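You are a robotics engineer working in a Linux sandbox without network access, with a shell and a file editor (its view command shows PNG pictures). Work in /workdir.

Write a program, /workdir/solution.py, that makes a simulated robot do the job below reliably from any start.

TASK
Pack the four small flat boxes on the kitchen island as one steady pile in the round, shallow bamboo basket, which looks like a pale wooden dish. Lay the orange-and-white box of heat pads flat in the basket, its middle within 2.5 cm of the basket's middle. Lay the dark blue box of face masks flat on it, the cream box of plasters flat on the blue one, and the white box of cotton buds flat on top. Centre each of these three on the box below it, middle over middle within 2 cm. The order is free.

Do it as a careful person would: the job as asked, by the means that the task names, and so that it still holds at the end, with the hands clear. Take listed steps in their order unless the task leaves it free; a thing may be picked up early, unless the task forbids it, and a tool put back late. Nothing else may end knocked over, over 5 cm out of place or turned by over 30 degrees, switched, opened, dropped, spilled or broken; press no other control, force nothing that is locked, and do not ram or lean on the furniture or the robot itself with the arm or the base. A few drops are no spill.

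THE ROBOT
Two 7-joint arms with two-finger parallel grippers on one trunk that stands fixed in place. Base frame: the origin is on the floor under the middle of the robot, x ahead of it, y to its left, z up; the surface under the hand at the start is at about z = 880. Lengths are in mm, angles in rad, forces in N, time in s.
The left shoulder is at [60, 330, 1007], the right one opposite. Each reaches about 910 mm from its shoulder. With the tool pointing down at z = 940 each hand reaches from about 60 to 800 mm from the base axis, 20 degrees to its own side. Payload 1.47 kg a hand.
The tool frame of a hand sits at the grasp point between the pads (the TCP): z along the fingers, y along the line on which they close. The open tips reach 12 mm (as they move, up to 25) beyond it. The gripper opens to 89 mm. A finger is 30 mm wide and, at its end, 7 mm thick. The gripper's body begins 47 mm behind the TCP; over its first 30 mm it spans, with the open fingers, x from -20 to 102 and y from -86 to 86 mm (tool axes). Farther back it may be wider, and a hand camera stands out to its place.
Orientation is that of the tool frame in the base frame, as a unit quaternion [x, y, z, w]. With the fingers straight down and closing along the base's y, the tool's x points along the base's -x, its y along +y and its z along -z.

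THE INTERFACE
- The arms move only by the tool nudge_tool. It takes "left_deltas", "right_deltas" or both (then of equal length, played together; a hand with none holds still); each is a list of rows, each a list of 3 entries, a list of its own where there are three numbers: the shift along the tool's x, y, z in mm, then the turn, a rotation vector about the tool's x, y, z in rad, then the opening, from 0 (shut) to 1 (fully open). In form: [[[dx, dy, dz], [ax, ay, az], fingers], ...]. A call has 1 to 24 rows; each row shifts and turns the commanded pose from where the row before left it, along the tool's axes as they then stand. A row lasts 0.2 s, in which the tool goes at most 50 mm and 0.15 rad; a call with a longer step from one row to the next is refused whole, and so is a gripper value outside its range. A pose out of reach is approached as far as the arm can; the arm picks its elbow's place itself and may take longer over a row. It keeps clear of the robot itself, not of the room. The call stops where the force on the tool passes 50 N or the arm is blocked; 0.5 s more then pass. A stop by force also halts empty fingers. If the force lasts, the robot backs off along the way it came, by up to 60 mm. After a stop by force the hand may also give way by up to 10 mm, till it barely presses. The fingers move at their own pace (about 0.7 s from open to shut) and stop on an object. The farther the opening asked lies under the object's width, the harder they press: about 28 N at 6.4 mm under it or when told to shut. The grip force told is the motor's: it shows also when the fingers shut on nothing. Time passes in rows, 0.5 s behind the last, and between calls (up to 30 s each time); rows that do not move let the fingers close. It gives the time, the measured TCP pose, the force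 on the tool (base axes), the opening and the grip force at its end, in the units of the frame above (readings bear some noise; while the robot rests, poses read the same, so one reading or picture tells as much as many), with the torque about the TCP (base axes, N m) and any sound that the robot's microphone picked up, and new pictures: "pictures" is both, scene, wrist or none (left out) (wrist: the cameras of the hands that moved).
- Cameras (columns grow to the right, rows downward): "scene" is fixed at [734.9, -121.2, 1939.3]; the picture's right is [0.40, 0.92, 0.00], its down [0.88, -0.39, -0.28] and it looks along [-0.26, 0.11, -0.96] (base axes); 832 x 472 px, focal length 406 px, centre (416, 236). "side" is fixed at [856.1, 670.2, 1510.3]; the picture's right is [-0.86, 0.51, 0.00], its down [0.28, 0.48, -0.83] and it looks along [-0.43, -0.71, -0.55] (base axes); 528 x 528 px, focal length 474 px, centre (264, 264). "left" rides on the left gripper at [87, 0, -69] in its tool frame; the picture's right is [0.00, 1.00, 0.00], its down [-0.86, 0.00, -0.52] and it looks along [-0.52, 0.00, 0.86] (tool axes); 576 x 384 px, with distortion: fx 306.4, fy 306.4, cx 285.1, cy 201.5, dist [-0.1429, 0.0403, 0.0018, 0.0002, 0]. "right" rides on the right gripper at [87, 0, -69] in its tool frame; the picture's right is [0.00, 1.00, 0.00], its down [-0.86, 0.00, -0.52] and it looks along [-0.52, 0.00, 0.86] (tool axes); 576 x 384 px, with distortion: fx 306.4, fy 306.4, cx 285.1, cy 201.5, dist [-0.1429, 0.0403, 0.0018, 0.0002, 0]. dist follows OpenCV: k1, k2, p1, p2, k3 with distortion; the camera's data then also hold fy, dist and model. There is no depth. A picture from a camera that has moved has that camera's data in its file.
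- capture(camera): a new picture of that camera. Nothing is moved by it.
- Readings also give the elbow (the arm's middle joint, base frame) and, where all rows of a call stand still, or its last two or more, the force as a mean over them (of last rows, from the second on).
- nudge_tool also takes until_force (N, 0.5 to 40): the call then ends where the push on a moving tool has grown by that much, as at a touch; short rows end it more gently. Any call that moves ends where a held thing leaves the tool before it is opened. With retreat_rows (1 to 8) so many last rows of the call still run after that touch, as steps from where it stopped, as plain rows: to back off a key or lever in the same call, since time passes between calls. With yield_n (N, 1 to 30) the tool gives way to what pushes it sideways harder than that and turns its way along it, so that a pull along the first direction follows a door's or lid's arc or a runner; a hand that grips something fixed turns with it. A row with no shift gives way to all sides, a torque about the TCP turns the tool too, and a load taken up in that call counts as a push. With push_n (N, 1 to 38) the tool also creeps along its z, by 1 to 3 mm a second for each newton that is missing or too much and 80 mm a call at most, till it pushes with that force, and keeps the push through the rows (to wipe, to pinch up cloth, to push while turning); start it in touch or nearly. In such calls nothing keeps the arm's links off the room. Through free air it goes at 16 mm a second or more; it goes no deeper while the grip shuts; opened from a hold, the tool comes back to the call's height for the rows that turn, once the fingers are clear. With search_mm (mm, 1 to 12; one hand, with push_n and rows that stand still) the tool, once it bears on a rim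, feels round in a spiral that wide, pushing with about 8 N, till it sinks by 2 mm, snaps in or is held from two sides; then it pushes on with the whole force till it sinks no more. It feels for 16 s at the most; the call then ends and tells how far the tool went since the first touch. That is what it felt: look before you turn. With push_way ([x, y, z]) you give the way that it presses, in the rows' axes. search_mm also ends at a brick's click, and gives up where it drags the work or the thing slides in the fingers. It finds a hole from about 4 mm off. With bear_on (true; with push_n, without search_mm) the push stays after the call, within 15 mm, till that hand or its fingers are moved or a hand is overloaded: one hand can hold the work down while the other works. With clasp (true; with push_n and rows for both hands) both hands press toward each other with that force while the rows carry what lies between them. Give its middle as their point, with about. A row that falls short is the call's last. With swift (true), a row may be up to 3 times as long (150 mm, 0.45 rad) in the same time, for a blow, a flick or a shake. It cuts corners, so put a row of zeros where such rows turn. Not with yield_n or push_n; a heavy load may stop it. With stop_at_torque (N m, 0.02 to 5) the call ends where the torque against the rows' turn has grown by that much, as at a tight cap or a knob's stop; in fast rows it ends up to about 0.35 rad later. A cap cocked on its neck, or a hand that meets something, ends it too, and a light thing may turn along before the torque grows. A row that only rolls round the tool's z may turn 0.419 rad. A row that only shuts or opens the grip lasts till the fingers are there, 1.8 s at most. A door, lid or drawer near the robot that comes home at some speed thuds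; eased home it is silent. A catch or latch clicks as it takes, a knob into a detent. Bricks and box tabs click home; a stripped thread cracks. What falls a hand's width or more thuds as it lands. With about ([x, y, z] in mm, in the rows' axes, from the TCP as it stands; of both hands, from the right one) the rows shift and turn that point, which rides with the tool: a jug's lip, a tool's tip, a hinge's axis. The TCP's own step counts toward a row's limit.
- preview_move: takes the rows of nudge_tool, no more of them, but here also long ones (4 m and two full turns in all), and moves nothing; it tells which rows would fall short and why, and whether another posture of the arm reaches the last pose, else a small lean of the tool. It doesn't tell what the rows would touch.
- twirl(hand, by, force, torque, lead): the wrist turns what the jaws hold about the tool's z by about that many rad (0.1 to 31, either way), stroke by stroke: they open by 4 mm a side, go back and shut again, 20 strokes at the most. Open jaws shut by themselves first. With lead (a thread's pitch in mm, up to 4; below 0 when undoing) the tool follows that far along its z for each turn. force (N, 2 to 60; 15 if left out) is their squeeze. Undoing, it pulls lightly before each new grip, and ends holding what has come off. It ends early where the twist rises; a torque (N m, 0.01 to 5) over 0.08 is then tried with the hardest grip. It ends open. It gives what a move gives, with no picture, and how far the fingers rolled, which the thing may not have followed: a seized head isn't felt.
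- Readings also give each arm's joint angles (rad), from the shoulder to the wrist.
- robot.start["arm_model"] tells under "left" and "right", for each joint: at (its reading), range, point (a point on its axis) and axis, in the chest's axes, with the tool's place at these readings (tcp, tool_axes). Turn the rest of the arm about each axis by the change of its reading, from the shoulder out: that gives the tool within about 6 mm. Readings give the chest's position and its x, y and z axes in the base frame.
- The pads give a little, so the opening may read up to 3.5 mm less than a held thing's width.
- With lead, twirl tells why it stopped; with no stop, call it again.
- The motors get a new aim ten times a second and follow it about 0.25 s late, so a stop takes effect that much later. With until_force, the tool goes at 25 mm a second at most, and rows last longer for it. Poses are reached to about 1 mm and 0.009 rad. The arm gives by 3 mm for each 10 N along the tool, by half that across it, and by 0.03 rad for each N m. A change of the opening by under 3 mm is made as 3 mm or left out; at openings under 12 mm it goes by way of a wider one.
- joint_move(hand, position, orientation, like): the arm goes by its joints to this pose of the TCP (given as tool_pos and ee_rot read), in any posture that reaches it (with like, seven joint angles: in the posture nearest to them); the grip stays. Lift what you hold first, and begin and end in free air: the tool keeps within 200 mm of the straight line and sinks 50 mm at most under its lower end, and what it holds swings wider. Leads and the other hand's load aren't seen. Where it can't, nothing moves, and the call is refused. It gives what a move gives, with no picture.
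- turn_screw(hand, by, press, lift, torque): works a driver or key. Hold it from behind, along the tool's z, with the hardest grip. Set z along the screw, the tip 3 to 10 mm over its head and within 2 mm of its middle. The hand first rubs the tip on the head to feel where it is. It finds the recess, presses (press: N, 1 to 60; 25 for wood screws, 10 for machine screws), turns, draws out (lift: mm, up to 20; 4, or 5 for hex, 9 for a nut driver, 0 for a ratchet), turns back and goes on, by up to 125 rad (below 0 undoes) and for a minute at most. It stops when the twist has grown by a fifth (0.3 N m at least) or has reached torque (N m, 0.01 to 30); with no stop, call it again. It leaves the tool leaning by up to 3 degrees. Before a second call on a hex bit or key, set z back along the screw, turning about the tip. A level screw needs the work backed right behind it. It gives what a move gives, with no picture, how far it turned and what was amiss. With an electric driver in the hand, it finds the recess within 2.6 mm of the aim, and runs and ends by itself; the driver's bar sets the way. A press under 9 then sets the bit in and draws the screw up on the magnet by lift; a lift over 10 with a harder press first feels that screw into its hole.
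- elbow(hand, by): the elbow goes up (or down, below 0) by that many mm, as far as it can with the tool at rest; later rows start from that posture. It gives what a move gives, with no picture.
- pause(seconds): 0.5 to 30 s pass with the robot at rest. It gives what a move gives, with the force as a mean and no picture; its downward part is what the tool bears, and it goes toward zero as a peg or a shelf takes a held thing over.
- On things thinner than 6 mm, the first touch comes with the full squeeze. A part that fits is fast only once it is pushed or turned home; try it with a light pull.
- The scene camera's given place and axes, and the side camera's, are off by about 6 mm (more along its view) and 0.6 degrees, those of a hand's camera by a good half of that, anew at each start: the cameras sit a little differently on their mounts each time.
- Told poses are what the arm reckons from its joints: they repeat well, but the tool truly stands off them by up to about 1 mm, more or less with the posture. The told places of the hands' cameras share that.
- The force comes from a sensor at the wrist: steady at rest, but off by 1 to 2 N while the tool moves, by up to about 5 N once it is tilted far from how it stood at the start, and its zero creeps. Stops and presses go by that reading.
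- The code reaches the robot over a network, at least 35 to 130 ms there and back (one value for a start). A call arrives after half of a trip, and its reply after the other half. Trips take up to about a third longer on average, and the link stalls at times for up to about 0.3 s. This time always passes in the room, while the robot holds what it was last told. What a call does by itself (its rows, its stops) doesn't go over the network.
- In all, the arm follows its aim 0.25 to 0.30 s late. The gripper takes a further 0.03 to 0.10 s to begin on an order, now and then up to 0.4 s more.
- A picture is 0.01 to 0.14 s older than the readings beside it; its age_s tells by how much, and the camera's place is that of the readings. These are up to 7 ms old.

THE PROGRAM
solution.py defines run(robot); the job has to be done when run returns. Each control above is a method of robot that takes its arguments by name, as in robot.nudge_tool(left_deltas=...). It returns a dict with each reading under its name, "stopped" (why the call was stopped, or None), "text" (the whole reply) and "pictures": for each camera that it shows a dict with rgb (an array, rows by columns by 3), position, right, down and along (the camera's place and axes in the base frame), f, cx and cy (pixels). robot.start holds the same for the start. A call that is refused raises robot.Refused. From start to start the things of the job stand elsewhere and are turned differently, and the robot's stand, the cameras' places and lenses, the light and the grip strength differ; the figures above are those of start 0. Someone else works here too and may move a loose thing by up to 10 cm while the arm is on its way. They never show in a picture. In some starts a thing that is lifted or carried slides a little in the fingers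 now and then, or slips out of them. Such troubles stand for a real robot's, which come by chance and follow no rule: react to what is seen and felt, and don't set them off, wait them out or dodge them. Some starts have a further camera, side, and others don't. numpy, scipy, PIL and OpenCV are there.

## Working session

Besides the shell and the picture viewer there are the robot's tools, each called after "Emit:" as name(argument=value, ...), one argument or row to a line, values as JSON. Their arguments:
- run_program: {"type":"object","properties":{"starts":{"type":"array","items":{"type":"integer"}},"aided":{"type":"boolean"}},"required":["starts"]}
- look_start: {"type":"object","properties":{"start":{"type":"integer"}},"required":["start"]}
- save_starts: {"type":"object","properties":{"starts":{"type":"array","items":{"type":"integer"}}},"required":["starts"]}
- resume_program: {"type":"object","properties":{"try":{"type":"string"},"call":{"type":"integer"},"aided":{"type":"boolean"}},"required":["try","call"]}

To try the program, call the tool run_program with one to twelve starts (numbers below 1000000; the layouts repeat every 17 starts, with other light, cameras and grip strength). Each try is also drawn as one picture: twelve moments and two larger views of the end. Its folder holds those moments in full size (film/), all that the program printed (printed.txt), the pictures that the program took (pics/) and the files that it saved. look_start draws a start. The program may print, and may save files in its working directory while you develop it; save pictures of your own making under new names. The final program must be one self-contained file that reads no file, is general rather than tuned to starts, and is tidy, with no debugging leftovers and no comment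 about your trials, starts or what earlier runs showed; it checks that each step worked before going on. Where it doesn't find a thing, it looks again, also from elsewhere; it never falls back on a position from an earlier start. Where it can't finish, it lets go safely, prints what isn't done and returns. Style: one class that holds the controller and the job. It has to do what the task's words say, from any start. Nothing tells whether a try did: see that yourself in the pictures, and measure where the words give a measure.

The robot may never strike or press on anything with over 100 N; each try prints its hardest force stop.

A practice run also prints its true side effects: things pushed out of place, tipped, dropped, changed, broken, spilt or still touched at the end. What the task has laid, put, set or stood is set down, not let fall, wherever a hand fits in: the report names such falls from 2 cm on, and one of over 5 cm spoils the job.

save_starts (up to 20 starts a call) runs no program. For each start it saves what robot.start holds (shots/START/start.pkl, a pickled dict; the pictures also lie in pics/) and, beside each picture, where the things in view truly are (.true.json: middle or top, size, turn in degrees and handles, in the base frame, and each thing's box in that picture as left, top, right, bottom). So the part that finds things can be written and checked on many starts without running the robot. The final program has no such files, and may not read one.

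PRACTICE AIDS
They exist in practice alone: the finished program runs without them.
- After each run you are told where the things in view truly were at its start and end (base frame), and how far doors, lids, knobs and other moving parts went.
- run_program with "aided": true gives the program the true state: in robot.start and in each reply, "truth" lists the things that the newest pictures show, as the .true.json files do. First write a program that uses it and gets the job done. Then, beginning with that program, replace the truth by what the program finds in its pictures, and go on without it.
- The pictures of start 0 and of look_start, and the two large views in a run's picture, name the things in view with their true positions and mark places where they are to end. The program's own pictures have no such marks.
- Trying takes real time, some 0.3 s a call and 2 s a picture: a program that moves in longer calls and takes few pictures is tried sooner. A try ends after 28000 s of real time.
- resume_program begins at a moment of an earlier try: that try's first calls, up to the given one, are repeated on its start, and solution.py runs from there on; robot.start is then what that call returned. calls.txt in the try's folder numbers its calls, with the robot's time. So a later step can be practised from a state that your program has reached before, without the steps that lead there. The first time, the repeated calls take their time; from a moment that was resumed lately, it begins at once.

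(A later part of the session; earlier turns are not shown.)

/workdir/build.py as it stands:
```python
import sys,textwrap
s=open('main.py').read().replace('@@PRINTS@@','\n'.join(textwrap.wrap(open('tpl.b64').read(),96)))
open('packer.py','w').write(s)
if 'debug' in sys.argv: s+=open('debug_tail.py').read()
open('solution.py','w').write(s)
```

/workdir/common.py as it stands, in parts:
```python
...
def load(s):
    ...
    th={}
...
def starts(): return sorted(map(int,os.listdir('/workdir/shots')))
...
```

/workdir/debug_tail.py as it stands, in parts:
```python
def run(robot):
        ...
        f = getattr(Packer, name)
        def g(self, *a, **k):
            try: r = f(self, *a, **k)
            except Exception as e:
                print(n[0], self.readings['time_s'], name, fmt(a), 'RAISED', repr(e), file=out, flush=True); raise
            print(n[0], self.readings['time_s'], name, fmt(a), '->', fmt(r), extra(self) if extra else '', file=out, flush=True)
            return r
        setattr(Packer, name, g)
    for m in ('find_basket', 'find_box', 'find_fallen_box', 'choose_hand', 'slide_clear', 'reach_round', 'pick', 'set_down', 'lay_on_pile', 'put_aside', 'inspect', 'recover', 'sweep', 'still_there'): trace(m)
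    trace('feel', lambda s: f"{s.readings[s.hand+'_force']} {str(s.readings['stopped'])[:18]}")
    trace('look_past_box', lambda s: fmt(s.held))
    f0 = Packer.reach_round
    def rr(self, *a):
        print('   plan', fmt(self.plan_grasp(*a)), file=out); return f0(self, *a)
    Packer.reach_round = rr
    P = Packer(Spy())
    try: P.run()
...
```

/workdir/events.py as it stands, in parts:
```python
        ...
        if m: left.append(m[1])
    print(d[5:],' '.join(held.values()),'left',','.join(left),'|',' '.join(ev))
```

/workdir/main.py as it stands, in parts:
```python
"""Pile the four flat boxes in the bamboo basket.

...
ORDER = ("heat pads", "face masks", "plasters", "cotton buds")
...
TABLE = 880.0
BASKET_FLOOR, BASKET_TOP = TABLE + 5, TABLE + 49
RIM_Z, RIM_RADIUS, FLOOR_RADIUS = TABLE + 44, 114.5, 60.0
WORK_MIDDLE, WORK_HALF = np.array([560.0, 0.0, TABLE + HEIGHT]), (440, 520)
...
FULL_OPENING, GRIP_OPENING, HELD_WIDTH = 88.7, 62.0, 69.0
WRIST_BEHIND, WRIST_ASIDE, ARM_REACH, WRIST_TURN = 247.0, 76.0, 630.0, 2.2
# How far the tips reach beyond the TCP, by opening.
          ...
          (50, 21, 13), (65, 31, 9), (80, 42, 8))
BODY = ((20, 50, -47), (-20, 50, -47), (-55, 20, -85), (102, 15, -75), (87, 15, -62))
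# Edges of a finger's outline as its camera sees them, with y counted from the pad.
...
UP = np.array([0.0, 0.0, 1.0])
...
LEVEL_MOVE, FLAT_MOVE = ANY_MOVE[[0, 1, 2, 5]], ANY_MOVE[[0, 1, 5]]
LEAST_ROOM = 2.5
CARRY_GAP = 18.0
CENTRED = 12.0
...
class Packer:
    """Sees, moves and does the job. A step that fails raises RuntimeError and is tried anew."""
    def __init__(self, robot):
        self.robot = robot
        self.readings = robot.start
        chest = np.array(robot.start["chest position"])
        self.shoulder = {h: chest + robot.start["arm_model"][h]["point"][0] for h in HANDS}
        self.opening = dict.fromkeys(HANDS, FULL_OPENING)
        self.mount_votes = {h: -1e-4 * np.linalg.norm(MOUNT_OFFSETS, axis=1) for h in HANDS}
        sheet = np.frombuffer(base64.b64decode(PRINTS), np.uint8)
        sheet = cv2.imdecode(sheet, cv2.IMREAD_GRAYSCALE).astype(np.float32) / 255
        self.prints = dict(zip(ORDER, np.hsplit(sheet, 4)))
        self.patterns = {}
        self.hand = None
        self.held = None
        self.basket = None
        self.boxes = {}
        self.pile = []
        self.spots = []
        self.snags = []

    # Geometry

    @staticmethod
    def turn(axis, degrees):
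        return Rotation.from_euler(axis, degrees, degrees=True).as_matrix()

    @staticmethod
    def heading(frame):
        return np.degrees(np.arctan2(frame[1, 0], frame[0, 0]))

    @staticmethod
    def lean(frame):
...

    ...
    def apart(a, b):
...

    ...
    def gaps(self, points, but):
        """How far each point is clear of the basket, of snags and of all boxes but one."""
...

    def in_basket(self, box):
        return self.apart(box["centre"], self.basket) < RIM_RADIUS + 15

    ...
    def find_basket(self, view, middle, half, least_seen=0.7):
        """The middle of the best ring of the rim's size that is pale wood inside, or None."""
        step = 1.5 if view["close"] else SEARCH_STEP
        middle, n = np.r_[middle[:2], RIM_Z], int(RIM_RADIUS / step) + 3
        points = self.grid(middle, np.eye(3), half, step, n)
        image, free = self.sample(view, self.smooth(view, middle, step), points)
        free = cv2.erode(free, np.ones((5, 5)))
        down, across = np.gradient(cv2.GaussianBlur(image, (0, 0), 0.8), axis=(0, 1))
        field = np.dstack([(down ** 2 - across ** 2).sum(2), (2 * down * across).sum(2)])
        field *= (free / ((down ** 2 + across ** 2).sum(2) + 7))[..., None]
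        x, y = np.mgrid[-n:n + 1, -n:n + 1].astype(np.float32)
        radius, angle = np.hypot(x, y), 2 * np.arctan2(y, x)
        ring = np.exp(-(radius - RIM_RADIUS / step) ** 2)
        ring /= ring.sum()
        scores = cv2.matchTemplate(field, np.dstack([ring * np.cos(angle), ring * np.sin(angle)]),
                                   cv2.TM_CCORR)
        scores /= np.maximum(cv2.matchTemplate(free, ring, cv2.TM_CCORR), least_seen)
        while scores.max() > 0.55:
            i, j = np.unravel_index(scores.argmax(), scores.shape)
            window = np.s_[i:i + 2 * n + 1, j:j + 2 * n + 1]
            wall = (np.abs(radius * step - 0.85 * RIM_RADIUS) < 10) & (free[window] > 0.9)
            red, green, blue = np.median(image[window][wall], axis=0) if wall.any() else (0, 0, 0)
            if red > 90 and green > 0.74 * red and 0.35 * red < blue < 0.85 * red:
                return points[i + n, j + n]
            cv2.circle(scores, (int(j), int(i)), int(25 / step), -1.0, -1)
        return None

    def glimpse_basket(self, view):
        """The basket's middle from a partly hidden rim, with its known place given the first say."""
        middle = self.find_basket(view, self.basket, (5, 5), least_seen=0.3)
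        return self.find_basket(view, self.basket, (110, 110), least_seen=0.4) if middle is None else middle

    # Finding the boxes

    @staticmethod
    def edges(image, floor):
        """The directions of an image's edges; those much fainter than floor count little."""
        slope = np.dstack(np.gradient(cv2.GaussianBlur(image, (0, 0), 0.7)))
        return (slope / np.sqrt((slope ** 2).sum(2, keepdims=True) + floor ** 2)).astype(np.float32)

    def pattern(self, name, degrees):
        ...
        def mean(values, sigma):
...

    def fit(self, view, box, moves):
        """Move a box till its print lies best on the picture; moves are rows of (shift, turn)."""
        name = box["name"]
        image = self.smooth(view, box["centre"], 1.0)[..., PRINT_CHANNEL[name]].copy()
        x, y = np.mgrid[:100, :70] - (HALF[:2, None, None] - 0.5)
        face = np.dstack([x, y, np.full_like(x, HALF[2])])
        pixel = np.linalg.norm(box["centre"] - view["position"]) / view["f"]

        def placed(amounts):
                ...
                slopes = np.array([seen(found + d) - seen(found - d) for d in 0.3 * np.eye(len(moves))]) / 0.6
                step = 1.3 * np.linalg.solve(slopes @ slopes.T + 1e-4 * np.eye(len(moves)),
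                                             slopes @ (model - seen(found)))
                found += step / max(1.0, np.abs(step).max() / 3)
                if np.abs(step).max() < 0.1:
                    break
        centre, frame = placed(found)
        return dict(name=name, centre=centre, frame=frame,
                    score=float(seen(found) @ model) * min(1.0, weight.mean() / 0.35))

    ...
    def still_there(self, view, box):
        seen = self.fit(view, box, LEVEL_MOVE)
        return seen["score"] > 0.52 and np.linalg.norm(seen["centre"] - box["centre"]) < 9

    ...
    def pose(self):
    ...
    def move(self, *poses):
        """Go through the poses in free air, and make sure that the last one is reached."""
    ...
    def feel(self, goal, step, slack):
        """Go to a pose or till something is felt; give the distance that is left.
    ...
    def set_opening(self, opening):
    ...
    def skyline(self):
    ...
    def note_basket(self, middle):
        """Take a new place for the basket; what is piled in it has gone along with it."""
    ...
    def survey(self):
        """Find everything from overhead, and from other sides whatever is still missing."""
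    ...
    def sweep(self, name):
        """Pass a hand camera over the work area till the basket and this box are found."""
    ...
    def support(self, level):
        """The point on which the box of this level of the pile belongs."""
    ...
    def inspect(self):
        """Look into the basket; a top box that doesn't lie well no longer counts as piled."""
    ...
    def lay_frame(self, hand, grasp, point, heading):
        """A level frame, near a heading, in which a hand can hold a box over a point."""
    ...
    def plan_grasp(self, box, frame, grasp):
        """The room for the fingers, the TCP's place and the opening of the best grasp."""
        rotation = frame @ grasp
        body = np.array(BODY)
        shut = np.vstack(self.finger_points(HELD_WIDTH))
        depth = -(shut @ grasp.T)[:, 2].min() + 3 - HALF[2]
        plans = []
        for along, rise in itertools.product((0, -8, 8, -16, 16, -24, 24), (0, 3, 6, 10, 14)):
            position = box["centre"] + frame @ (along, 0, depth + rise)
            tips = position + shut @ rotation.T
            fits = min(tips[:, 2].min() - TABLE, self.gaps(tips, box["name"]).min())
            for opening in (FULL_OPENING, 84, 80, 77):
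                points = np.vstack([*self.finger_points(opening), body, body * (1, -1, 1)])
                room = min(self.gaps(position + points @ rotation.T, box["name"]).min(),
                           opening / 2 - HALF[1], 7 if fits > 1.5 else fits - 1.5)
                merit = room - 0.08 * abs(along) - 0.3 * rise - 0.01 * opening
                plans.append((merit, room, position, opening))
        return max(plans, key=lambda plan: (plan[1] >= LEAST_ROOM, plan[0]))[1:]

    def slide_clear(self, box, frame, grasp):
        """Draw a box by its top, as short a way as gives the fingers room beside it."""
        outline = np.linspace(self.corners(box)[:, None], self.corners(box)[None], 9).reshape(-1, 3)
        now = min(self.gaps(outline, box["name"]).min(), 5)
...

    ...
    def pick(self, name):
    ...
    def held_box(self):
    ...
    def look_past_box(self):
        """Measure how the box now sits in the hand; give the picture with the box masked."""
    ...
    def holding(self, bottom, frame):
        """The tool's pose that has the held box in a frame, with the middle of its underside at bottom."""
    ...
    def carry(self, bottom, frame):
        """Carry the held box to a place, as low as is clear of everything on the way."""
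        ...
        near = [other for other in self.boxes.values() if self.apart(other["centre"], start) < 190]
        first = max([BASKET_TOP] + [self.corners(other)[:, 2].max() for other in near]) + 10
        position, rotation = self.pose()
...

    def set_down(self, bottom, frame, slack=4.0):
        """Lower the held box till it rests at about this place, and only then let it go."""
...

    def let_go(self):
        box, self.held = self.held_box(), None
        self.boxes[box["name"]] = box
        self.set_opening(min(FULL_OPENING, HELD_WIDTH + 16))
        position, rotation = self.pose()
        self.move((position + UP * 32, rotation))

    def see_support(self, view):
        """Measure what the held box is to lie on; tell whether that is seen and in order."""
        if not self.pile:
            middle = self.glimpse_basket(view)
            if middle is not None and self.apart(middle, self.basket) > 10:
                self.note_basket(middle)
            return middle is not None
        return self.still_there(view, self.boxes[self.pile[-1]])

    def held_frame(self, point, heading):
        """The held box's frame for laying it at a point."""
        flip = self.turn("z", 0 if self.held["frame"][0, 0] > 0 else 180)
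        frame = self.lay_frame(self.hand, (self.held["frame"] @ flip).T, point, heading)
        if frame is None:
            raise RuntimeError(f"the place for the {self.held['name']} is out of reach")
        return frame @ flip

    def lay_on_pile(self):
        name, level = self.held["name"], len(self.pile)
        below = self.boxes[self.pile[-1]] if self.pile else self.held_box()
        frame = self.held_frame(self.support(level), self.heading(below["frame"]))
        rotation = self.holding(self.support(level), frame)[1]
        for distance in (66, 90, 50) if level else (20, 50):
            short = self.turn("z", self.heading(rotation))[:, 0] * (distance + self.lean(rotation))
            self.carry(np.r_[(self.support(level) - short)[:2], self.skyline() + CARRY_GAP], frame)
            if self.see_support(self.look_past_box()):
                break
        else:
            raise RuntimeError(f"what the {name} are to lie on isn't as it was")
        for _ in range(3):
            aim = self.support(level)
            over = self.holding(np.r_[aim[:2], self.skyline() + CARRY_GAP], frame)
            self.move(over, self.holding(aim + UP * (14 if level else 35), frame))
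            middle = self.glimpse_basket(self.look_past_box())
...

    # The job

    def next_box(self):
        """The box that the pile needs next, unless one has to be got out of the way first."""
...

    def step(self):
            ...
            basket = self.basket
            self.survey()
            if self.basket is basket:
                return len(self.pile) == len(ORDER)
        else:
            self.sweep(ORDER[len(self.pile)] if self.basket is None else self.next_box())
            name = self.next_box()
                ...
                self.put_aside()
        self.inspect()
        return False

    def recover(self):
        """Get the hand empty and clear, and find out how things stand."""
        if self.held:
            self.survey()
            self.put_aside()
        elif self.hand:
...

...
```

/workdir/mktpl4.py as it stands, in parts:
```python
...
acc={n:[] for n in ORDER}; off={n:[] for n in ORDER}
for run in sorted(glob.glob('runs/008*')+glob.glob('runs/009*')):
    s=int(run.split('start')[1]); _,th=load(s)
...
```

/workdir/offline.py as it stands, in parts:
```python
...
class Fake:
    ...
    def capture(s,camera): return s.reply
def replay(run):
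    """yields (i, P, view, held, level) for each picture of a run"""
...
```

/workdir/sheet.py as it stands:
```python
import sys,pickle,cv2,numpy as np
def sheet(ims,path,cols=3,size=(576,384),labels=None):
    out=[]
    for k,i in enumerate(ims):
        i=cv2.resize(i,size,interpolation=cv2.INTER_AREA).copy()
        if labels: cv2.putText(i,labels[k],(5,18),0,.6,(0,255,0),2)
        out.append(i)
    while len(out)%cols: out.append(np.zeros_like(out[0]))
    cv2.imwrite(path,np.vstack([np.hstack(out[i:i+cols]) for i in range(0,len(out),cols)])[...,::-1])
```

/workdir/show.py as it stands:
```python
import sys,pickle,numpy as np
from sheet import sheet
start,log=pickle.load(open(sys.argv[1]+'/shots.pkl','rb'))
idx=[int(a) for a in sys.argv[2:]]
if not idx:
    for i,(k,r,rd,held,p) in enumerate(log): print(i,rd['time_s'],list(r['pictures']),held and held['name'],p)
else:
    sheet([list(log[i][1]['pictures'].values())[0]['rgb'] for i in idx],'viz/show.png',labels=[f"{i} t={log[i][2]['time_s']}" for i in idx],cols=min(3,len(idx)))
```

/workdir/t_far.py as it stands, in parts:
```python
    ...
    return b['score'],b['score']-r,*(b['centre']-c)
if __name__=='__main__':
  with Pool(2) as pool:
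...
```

```bash
cd /workdir; grep -v "sweep" runs/010_start16/trace.txt | head -42 | cut -c1-200; tail -3 runs/010_start16/trace.txt | cut -c1-200; python3 show.py runs/010_start16 | head -16 | tr '\n' ';'; echo; awk '$1>=14 && $1<=23' runs/010_start21/trace.txt | cut -c1-200;  python3 show.py runs/010_start21 | head -10 | tr '\n' ';'
```

```text
5 14.1 find_basket (view, [560.0, 0.0, 908.0], (440, 520)) -> [460.0, -10.0, 924.0] 
5 14.1 find_box (view, heat pads, [560.0, 0.0, 908.0], (440, 520)) -> <heat pads [266.3, 88.2, 894.0] h45 l0.0 s0.97> 
5 14.1 find_box (view, face masks, [560.0, 0.0, 908.0], (440, 520)) -> <face masks [362.8, 311.6, 894.0] h45 l0.0 s0.97> 
5 14.1 find_box (view, plasters, [560.0, 0.0, 908.0], (440, 520)) -> <plasters [639.1, -74.1, 894.0] h45 l0.0 s0.96> 
5 14.1 find_box (view, cotton buds, [560.0, 0.0, 908.0], (440, 520)) -> <cotton buds [683.4, -193.4, 894.0] h45 l0.0 s0.96> 
7 20.1 find_basket (view, [460.0, -10.0, 924.0], (120, 120)) -> [451.0, -17.5, 924.0] 
7 20.1 inspect () -> None 
7 20.1 recover () -> None 
7 20.1 choose_hand (<heat pads [266.3, 88.2, 894.0] h45 l0.0 s0.97>) -> (left, R(h45 l0), R(h0 l0)) 
10 26.4 find_box (view, heat pads, [266.3, 88.2, 908.0], (130, 130)) -> <heat pads [257.9, 81.8, 894.0] h45 l0.0 s0.97> 
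10 26.4 choose_hand (<heat pads [257.9, 81.8, 894.0] h45 l0.0 s0.97>) -> (left, R(h45 l0), R(h0 l0)) 
   plan (7.0, [257.9, 81.8, 901.7], 84)
12 28.4 find_box (view, heat pads, [257.9, 81.8, 908.0], (25, 25)) -> None 
12 28.4 reach_round (<heat pads [257.9, 81.8, 894.0] h45 l0.0 s0.97>, R(h45 l0), R(h0 l0)) -> False 
12 28.4 choose_hand (<heat pads [257.9, 81.8, 894.0] h45 l0.0 s0.97>) -> (left, R(h45 l0), R(h0 l0)) 
14 30.3 find_box (view, heat pads, [257.9, 81.8, 908.0], (130, 130)) -> <heat pads [306.8, 50.6, 894.0] h44 l0.0 s0.96> 
14 30.3 choose_hand (<heat pads [306.8, 50.6, 894.0] h44 l0.0 s0.96>) -> (left, R(h44 l0), R(h0 l0)) 
16 32.4 find_box (view, heat pads, [306.8, 50.6, 908.0], (20, 20)) -> <heat pads [306.5, 50.1, 894.0] h44 l0.0 s0.96> 
17 35.9 feel (([306.8, 50.6, 926.1], R(h44 l0)), 3, 11) -> 6.5 [0.0, -0.1, 1.1] stopped in row 12 
19 38.9 slide_clear (<heat pads [306.8, 50.6, 894.0] h44 l0.0 s0.96>, R(h44 l0), R(h0 l0)) -> True 
19 38.9 choose_hand (<heat pads [297.0, 60.7, 894.0] h44 l0.0 s0.96>) -> (left, R(h44 l0), R(h0 l0)) 
21 40.6 find_box (view, heat pads, [297.0, 60.7, 908.0], (130, 130)) -> <heat pads [297.0, 60.9, 894.0] h44 l0.0 s0.97> 
21 40.6 choose_hand (<heat pads [297.0, 60.9, 894.0] h44 l0.0 s0.97>) -> (left, R(h44 l0), R(h0 l0)) 
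   plan (7.0, [279.8, 44.1, 901.7], 84)
23 42.5 find_box (view, heat pads, [297.0, 60.9, 908.0], (25, 25)) -> <heat pads [296.8, 60.0, 894.0] h44 l0.0 s0.98> 
24 45.7 feel (([279.6, 43.3, 901.7], R(h44 l0)), 6, 3) -> 0.5 [0.1, 0.0, 0.2] None
25 45.7 still_there (view, <heat pads [296.8, 60.0, 894.0] h44 l0.0 s0.98>) -> True 
25 45.7 reach_round (<heat pads [297.0, 60.9, 894.0] h44 l0.0 s0.97>, R(h44 l0), R(h0 l0)) -> True 
26 47.5 pick (heat pads) -> None 
28 50.8 look_past_box () -> view <heat pads [23.7, 0.7, 7.9] h-0 l0.2 s0.00>
28 50.8 find_basket (view, [451.0, -17.5, 924.0], (5, 5)) -> None 
28 50.8 find_basket (view, [451.0, -17.5, 924.0], (110, 110)) -> None 
30 52.2 look_past_box () -> view <heat pads [23.8, 0.5, 8.1] h0 l0.2 s0.00>
30 52.2 find_basket (view, [451.0, -17.5, 924.0], (5, 5)) -> None 
30 52.2 find_basket (view, [451.0, -17.5, 924.0], (110, 110)) -> None 
30 52.2 lay_on_pile () RAISED RuntimeError("what the heat pads are to lie on isn't as it was")
31 52.2 find_basket (view, [560.0, 0.0, 908.0], (440, 520)) -> [460.0, -10.0, 924.0] 
31 52.2 find_box (view, face masks, [560.0, 0.0, 908.0], (440, 520)) -> <face masks [362.8, 311.6, 894.0] h45 l0.0 s0.97> 
31 52.2 find_box (view, plasters, [560.0, 0.0, 908.0], (440, 520)) -> <plasters [639.1, -74.1, 894.0] h45 l0.0 s0.96> 
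31 52.2 find_box (view, cotton buds, [560.0, 0.0, 908.0], (440, 520)) -> <cotton buds [683.4, -193.3, 894.0] h45 l0.0 s0.96> 
31 52.2 put_aside () RAISED RuntimeError('there is no free place for the heat pads')
31 52.2 recover () RAISED RuntimeError('there is no free place for the heat pads')
45 52.2 put_aside () RAISED RuntimeError('there is no free place for the heat pads')
45 52.2 recover () RAISED RuntimeError('there is no free place for the heat pads')
47 82.0 feel (([397.5, -69.0, 890.0], R(h44 l0)), 4, 0) -> 60.5 [0.0, 0.1, -0.3] stopped in row 2 (
0 14.1 ['scene'] None 0;1 20.1 ['right'] None 0;2 26.4 ['left'] None 0;3 28.4 ['left'] None 0;4 30.3 ['left'] None 0;5 32.4 ['left'] None 0;6 40.6 ['left'] None 0;7 42.5 ['left'] None 0;8 45.7 ['left'] None 0;9 50.8 ['left'] heat pads 0;10 52.2 ['left'] heat pads 0;11 52.2 ['scene'] heat pads 0;12 52.2 ['scene'] heat pads 0;13 52.2 ['scene'] heat pads 0;14 52.2 ['scene'] heat pads 0;15 52.2 ['scene'] heat pads 0;
14 31.6 find_box (view, heat pads, [325.6, 77.1, 908.0], (130, 130)) -> <heat pads [341.1, 79.7, 894.0] h45 l0.0 s0.97> 
14 31.6 find_box (view, face masks, [424.8, 148.7, 908.0], (30, 30)) -> None 
14 31.6 choose_hand (<heat pads [341.1, 79.7, 894.0] h45 l0.0 s0.97>) -> (left, R(h45 l0), R(h0 l0)) 
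16 33.8 find_box (view, heat pads, [341.1, 79.7, 908.0], (25, 25)) -> <heat pads [340.7, 79.1, 894.0] h45 l0.0 s0.97> 
17 37.3 feel (([340.7, 79.1, 901.7], R(h45 l0)), 6, 3) -> 1.1 [0.0, -0.1, 0.5] None
18 37.3 still_there (view, <heat pads [340.7, 79.1, 894.0] h45 l0.0 s0.97>) -> True 
18 37.3 reach_round (<heat pads [341.1, 79.7, 894.0] h45 l0.0 s0.97>, R(h45 l0), R(h0 l0)) -> True 
19 38.5 pick (heat pads) -> None 
21 42.5 look_past_box () -> view <heat pads [-2.0, -0.1, 15.3] h0 l0.3 s0.00>
21 42.5 find_basket (view, [522.5, -102.5, 924.0], (5, 5)) -> None 
21 42.5 find_basket (view, [522.5, -102.5, 924.0], (110, 110)) -> None 
23 43.9 look_past_box () -> view <heat pads [-1.9, 0.1, 15.5] h-0 l0.3 s0.00>
23 43.9 find_basket (view, [522.5, -102.5, 924.0], (5, 5)) -> None 
23 43.9 find_basket (view, [522.5, -102.5, 924.0], (110, 110)) -> None 
23 43.9 lay_on_pile () RAISED RuntimeError("what the heat pads are to lie on isn't as it was")
0 14.1 ['scene'] None 0;1 19.9 ['right'] None 0;2 22.2 ['right'] None 0;3 25.4 ['right'] None 0;4 31.6 ['left'] None 0;5 33.8 ['left'] None 0;6 37.3 ['left'] None 0;7 42.5 ['left'] heat pads 0;8 43.9 ['left'] heat pads 0;9 43.9 ['scene'] heat pads 0;
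```

```bash
cd /workdir && python3 - <<'E'
import pickle
from sheet import sheet
ims=[];lab=[]
for r,idx in (('runs/010_start16',(1,9,10)),('runs/010_start21',(1,2,7))):
    start,log=pickle.load(open(r+'/shots.pkl','rb'))
    for i in idx: ims.append(list(log[i][1]['pictures'].values())[0]['rgb']); lab.append(f'{r[-7:]} {i}')
sheet(ims,'viz/show.png',labels=lab,size=(480,320))
E
awk '$1<=12' runs/010_start21/trace.txt | cut -c1-160
```

```text
5 14.1 find_basket (view, [560.0, 0.0, 908.0], (440, 520)) -> [522.5, -102.5, 924.0] 
5 14.1 find_box (view, heat pads, [560.0, 0.0, 908.0], (440, 520)) -> <heat pads [325.6, 77.1, 894.0] h45 l0.0 s0.96> 
5 14.1 find_box (view, face masks, [560.0, 0.0, 908.0], (440, 520)) -> <face masks [424.8, 148.7, 894.0] h45 l0.0 s0.97> 
5 14.1 find_box (view, plasters, [560.0, 0.0, 908.0], (440, 520)) -> <plasters [776.5, -157.3, 894.0] h45 l0.0 s0.92> 
5 14.1 find_box (view, cotton buds, [560.0, 0.0, 908.0], (440, 520)) -> <cotton buds [662.1, -330.8, 894.0] h45 l0.0 s0.94> 
7 19.9 find_basket (view, [522.5, -102.5, 924.0], (120, 120)) -> None 
9 22.2 find_basket (view, [522.5, -102.5, 924.0], (120, 120)) -> None 
11 25.4 find_basket (view, [522.5, -102.5, 924.0], (120, 120)) -> None 
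11 25.4 inspect () -> None 
11 25.4 recover () -> None 
11 25.4 sweep (heat pads) -> None 
11 25.4 choose_hand (<heat pads [325.6, 77.1, 894.0] h45 l0.0 s0.96>) -> (left, R(h45 l0), R(h0 l0)) 
```

View /workdir/viz/show.png

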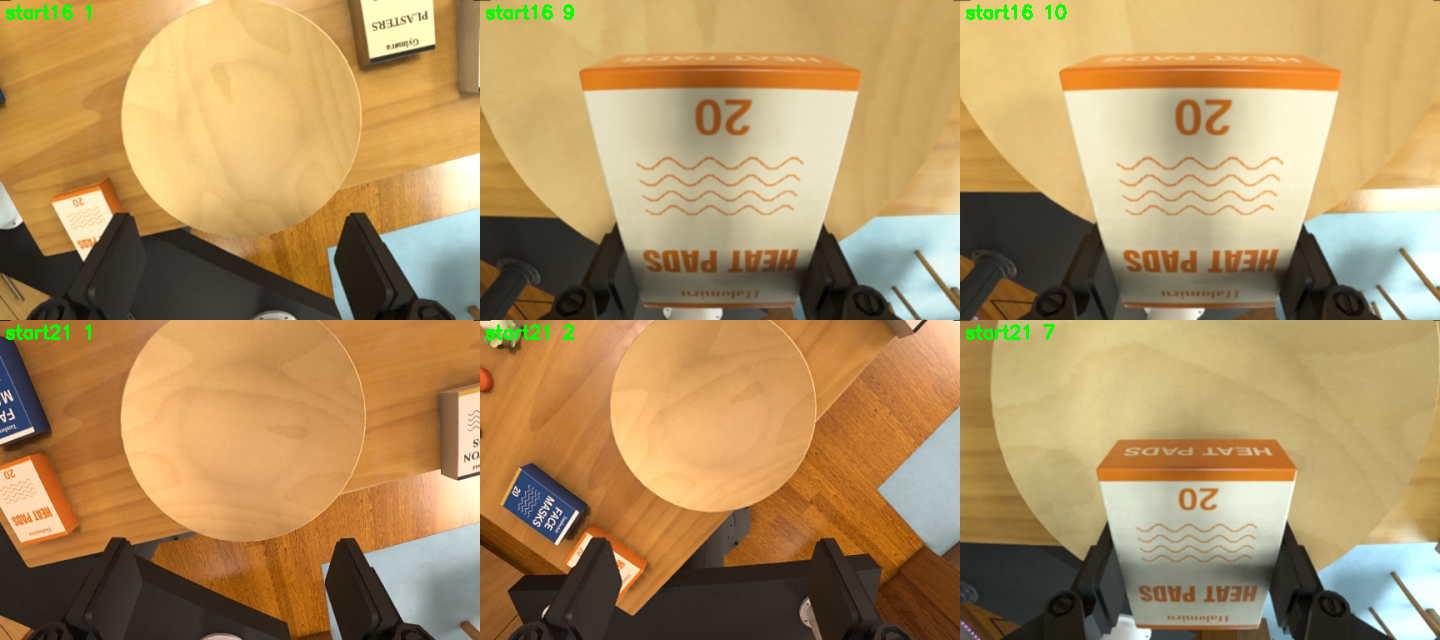

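```bash
cd /workdir && cat > t_ring.py <<'E'
from offline import *
from common import load,starts
import glob,inspect,textwrap
from multiprocessing import Pool
cv2.setNumThreads(1)
src=textwrap.dedent(inspect.getsource(Packer.find_basket))
src=src[:src.index('    while scores.max()')]+'''    out=[]
    while scores.max() > 0.45:
        i, j = np.unravel_index(scores.argmax(), scores.shape)
        window = np.s_[i:i + 2 * n + 1, j:j + 2 * n + 1]
        wall = (np.abs(radius * step - 0.85 * RIM_RADIUS) < 10) & (free[window] > 0.9)
        outer = (radius * step > RIM_RADIUS+8) & (free[window] > 0.9)
        if wall.any() and outer.any(): out.append((points[i+n,j+n],scores[i,j],np.median(image[window][wall],axis=0),np.median(image[window][outer],axis=0),np.median(image[free>.9],axis=0)))
        cv2.circle(scores, (int(j), int(i)), int(25 / step), -1.0, -1)
    return out
'''
exec(src); Packer.cands=find_basket
def job(a):
    out=[]
    if isinstance(a,int):
        d,th=load(a); R=Fake(d); P=Packer(R); R.reply=d; s=a
        views=[(c,P.capture(c)) for c in ('scene','side') if c in d['pictures']]
    else:
        s=int(a.split('start')[1]); _,th=load(s%17); views=[]
        for i,P,v,held,p in replay(a):
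            if not v['close']:
                if i==0: views.append(('scene',v))
            elif not held and P.apart(P.pose()[0],np.array(th['bamboo basket']['centre']))<70: views.append(('hand',v))
    c=np.array(th['bamboo basket']['centre'])
    for cam,v in views:
        for m,sc,w,o,al in P.cands(v,*((WORK_MIDDLE,WORK_HALF) if cam!='hand' else (c,(120,120))),0.7 if cam!='hand' else .45):
            out.append((cam,s,P.apart(m,c)<28,sc,w,o,al,m))
    return out
if __name__=='__main__':
    with Pool(2) as p: R=sum(p.map(job,starts()+sorted(glob.glob('runs/009*')+glob.glob('runs/010*'))),[])
    pickle.dump(R,open('viz/ring.pkl','wb'))
E
time python3 t_ring.py
cat > t_ring2.py <<'E'
import pickle,numpy as np
np.set_printoptions(precision=2,suppress=True,linewidth=200)
R=pickle.load(open('viz/ring.pkl','rb'))
def feat(r):
    w,o=r[4],r[5]; return np.r_[r[3],w[0],w[1]/w[0],w[2]/w[0],w[1]/o[1],(w[1]/w[0])/(o[1]/o[0]),(w[2]/w[0])/(o[2]/o[0])]
print('score red g/r b/r | G/Gout (g/r)rel (b/r)rel')
for cam in ('scene','side','hand'):
    T=np.array([feat(r) for r in R if r[0]==cam and r[2] and r[3]>.55]); print(cam,len(T)); print(np.percentile(T,(0,3,50,97,100),axis=0))
    F=sorted([r for r in R if r[0]==cam and not r[2]],key=lambda r:-r[3]); print(' false',len(F))
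    for r in F[:7]: print('  ',r[1],r[7][:2],feat(r))
E
python3 t_ring2.py
```

```text
score red g/r b/r | G/Gout (g/r)rel (b/r)rel
scene 62
[[  0.59 134.25   0.8    0.47   0.94   0.97   0.8 ]
 [  0.72 185.26   0.81   0.49   0.99   0.99   0.84]
 [  0.89 224.16   0.85   0.55   1.3    1.08   1.22]
 [  0.95 254.21   0.92   0.64   1.44   1.16   1.48]
 [  0.95 254.45   0.95   0.66   1.47   1.18   1.53]]
 false 78
   14 [962.5 352.5] [ 0.59 87.68  0.64  0.26  0.5   0.87  0.7 ]
   14 [962.5 352.5] [ 0.59 87.59  0.64  0.26  0.5   0.87  0.7 ]
   3 [967.5 345. ] [ 0.58 95.36  0.73  0.35  0.54  0.89  1.1 ]
   33 [927.5 382.5] [ 0.57 90.49  0.74  0.4   0.52  0.85  0.75]
   3 [967.5 345. ] [ 0.56 95.24  0.73  0.34  0.55  0.9   1.08]
   3 [497.5 -25. ] [  0.56 195.12   0.85   0.51   1.01   1.01   0.96]
   36 [985.  332.5] [  0.56 127.83   0.68   0.33   0.65   0.96   0.98]
side 37
[[  0.89 166.71   0.81   0.5    1.35   0.9    0.81]
 [  0.92 189.91   0.81   0.51   1.39   0.9    0.93]
 [  0.95 229.55   0.88   0.58   1.52   1.15   1.51]
 [  0.97 254.42   0.94   0.68   3.23   1.24   1.72]
 [  0.98 254.66   0.99   0.72   3.36   1.27   1.76]]
 false 32
   36 [572.5   2.5] [  0.55 229.7    0.86   0.57   1.26   1.12   1.46]
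   6 [557.5 -82.5] [  0.54 217.62   0.85   0.55   1.37   1.14   1.57]
   30 [572.5 -55. ] [  0.54 246.13   0.86   0.55   1.32   1.13   1.46]
   31 [542.5 -42.5] [  0.54 234.22   0.9    0.6    1.3    1.14   1.58]
   14 [827.5  30. ] [  0.52 180.13   0.78   0.46   0.96   1.07   1.28]
   25 [580.   27.5] [  0.52 254.17   0.98   0.7    1.27   1.18   1.63]
   1 [767.5 145. ] [  0.52 214.15   0.88   0.6    1.23   1.17   1.58]
hand 126
[[  0.74 146.39   0.72   0.43   1.09   1.09   1.2 ]
 [  0.77 166.31   0.73   0.43   1.16   1.1    1.33]
 [  0.87 214.01   0.84   0.54   1.28   1.13   1.48]
 [  0.91 254.52   0.93   0.64   1.65   1.2    1.6 ]
 [  0.94 254.73   1.     0.78   1.75   1.27   1.84]]
 false 0
real	0m32.535s
user	0m58.124s
sys	0m5.159s
```

```bash
cd /workdir && cp main.py main_v1.py && python3 - <<'E'
s=open('main.py').read()
def rep(a,b,new):
    global s
    i=s.index(a); j=s.index(b,i); s=s[:i]+new+s[j:]
def sub(a,b):
    global s
    assert s.count(a)==1,(s.count(a),a); s=s.replace(a,b)
sub('''"""The middle of the best ring of the rim's size that is pale wood inside, or None."""''','''"""The middle of the best ring of the rim's size that is as pale as the table, or None."""''')
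rep('        while scores.max() > 0.55:','            cv2.circle(scores','''        parts = (np.abs(radius * step - 0.85 * RIM_RADIUS) < 10, radius * step > RIM_RADIUS + 8)
        while scores.max() > 0.6:
            i, j = np.unravel_index(scores.argmax(), scores.shape)
            window = np.s_[i:i + 2 * n + 1, j:j + 2 * n + 1]
            wall, table = (image[window][part & (free[window] > 0.9), 1] for part in parts)
            if wall.size and table.size and np.median(wall) > 0.8 * np.median(table):
                return points[i + n, j + n]
''')
rep('    def glimpse_basket','    # Finding the boxes','''    def glimpse_basket(self, view):
        """Tell whether a partly hidden rim is seen, and follow it if it has left its place."""
        if self.find_basket(view, self.basket, (5, 5), least_seen=0.25) is not None:
            return True
        middle = self.find_basket(view, self.basket, (110, 110), least_seen=0.45)
        if middle is not None:
            self.note_basket(middle)
        return middle is not None

''')
sub('def fit(self, view, box, moves):','def fit(self, view, box, moves, least_seen=0.35):')
sub('weight.mean() / 0.35','weight.mean() / least_seen')
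sub('seen = self.fit(view, box, LEVEL_MOVE)\n        return seen','seen = self.fit(view, box, LEVEL_MOVE, least_seen=0.18)\n        return seen')
sub('CARRY_GAP = 18.0','CARRY_GAP = 26.0')
sub('for other in near]) + 10','for other in near]) + CARRY_GAP')
sub('        self.snags = []\n\n    # Geometry','        self.snags = []\n        self.doubts = set()\n\n    # Geometry')
sub('''    @staticmethod
    def finger_points''','''    def outline(self, box):
        corners = self.corners(box)
        return np.linspace(corners[:, None], corners[None], 9).reshape(-1, 3)

    @staticmethod
    def finger_points''')
sub('outline = np.linspace(self.corners(box)[:, None], self.corners(box)[None], 9).reshape(-1, 3)','outline = self.outline(box)')
sub('''    def in_basket(self, box):''','''    def hand_room(self, pose, opening, but):
        """How far a hand at a pose is clear of everything but one box."""
        points = np.vstack([*self.finger_points(opening), BODY, BODY * (1, -1, 1)])
        return self.gaps(pose[0] + points @ pose[1].T, but).min()

    def in_basket(self, box):''')
sub('BODY = ((20, 50, -47), (-20, 50, -47), (-55, 20, -85), (102, 15, -75), (87, 15, -62))','BODY = np.array([(20, 50, -47), (-20, 50, -47), (-55, 20, -85), (102, 15, -75), (87, 15, -62)])')
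sub('        body = np.array(BODY)\n','')
sub('''            for opening in (FULL_OPENING, 84, 80, 77):
                points = np.vstack([*self.finger_points(opening), body, body * (1, -1, 1)])
                room = min(self.gaps(position + points @ rotation.T, box["name"]).min(),
''','''            for opening in OPENINGS:
                room = min(self.hand_room((position, rotation), opening, box["name"]),
''')
sub('WRIST_BEHIND, WRIST_ASIDE','OPENINGS = (FULL_OPENING, 84.0, 80.0, 77.0)\nWRIST_BEHIND, WRIST_ASIDE')
rep('    def let_go(self):','    # The job','''    def let_go(self):
        box, self.held = self.held_box(), None
        self.boxes[box["name"]] = box
        position, rotation = self.pose()
        self.set_opening(next((opening for opening in OPENINGS[1:]
                               if self.hand_room((position, rotation), opening, box["name"]) > 2), OPENINGS[-1]))
        self.move((position + UP * 32, rotation))

    def held_frame(self, point, heading):
        """The held box's frame for laying it at a point, or None if that is out of reach."""
        flip = self.turn("z", 0 if self.held["frame"][0, 0] > 0 else 180)
        frame = self.lay_frame(self.hand, (self.held["frame"] @ flip).T, point, heading)
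        return None if frame is None else frame @ flip

    def see_support(self, frame):
        """Look past the held box, from a few places; tell whether what it is to lie on is in order."""
        rotation = frame @ self.held["frame"].T
        way = self.turn("z", self.heading(rotation))[:, 0]
        for short in (66, 90, 50) if self.pile else (-10, -45, 25):
            place = self.support(len(self.pile)) - way * (short + self.lean(rotation))
            self.carry(np.r_[place[:2], self.skyline() + CARRY_GAP], frame)
            view = self.look_past_box()
            if self.still_there(view, self.boxes[self.pile[-1]]) if self.pile else self.glimpse_basket(view):
                return True
        return False

    def lay_on_pile(self):
        """Lay the held box. A support that stays hidden after a fresh look at it is found by touch."""
        name, level = self.held["name"], len(self.pile)
        below = self.boxes[self.pile[-1]] if self.pile else self.held_box()
        frame = self.held_frame(self.support(level), self.heading(below["frame"]))
        if frame is None:
            raise RuntimeError(f"the place for the {name} is out of reach")
        if not self.see_support(frame) and name not in self.doubts:
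            self.doubts.add(name)
            raise RuntimeError(f"what the {name} are to lie on isn't seen in its place")
        for _ in range(3):
            aim, basket = self.support(level), self.basket
            over = self.holding(np.r_[aim[:2], self.skyline() + CARRY_GAP], frame)
            self.move(over, self.holding(aim + UP * (CARRY_GAP if level else 45), frame))
            self.glimpse_basket(self.look_past_box())
            if self.apart(self.basket, basket) > 10:
                raise RuntimeError("the basket has been moved")
            self.move(self.holding(aim + UP * (18 if level else 22), frame))
            if self.set_down(aim, frame):
                self.pile.append(name)
                self.doubts.discard(name)
                return
        raise RuntimeError(f"the {name} find no rest in the basket")

    def put_aside(self):
        """Set the held box down where a box has lain before; tell whether that could be done."""
        name, places = self.held["name"], []
        for spot in self.spots:
            bottom = np.r_[spot["centre"][:2], TABLE]
            frame = self.held_frame(bottom, self.heading(spot["frame"]))
            if frame is not None:
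                room = min(self.gaps(self.outline(dict(spot, frame=frame)), name).min(),
                           self.hand_room(self.holding(bottom, frame), OPENINGS[-1], name), 10)
                places.append((room - 0.01 * self.apart(bottom, self.pose()[0]), room, bottom, frame))
        for _, room, bottom, frame in sorted(places, key=lambda place: -place[0]):
            if room > -1:
                self.carry(np.r_[bottom[:2], BASKET_TOP + CARRY_GAP], frame)
                self.look_past_box()
                if self.set_down(bottom, frame, slack=10):
                    return True
        return False

''')
rep('''            self.sweep(ORDER[len(self.pile)] if self.basket''','        self.inspect()\n        return False','''            if not self.held:
                self.sweep(ORDER[len(self.pile)] if self.basket is None else self.next_box())
                self.pick(self.next_box())
            if self.held["name"] == ORDER[len(self.pile)] == self.next_box():
                self.lay_on_pile()
            elif not self.put_aside():
                raise RuntimeError(f"there is no free place for the {self.held['name']}")
''')
sub('''            self.survey()
            self.put_aside()
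''','''            self.survey()
            if not self.put_aside():
                return
''')
sub('''        if self.held:
            position, rotation = self.pose()
            self.feel((np.r_''','''        if self.held and not self.put_aside():
            position, rotation = self.pose()
            self.feel((np.r_''')
open('main.py','w').write(s)
d=open('debug_tail.py').read()
d=d.replace("'sweep', 'still_there')","'sweep', 'still_there', 'see_support')")
open('debug_tail.py','w').write(d)
e=open('events.py').read()
e=e.replace("r'feel .*3, 13.0\\) -> (\\S+)'","r'feel .*3, 1[34].0\\) -> (\\S+)'").replace("' '.join(ev))","' '.join(ev)[:420])")
open('events.py','w').write(e)
E
python3 build.py debug && python3 -c "import packer"
```

```text
(no output)
```

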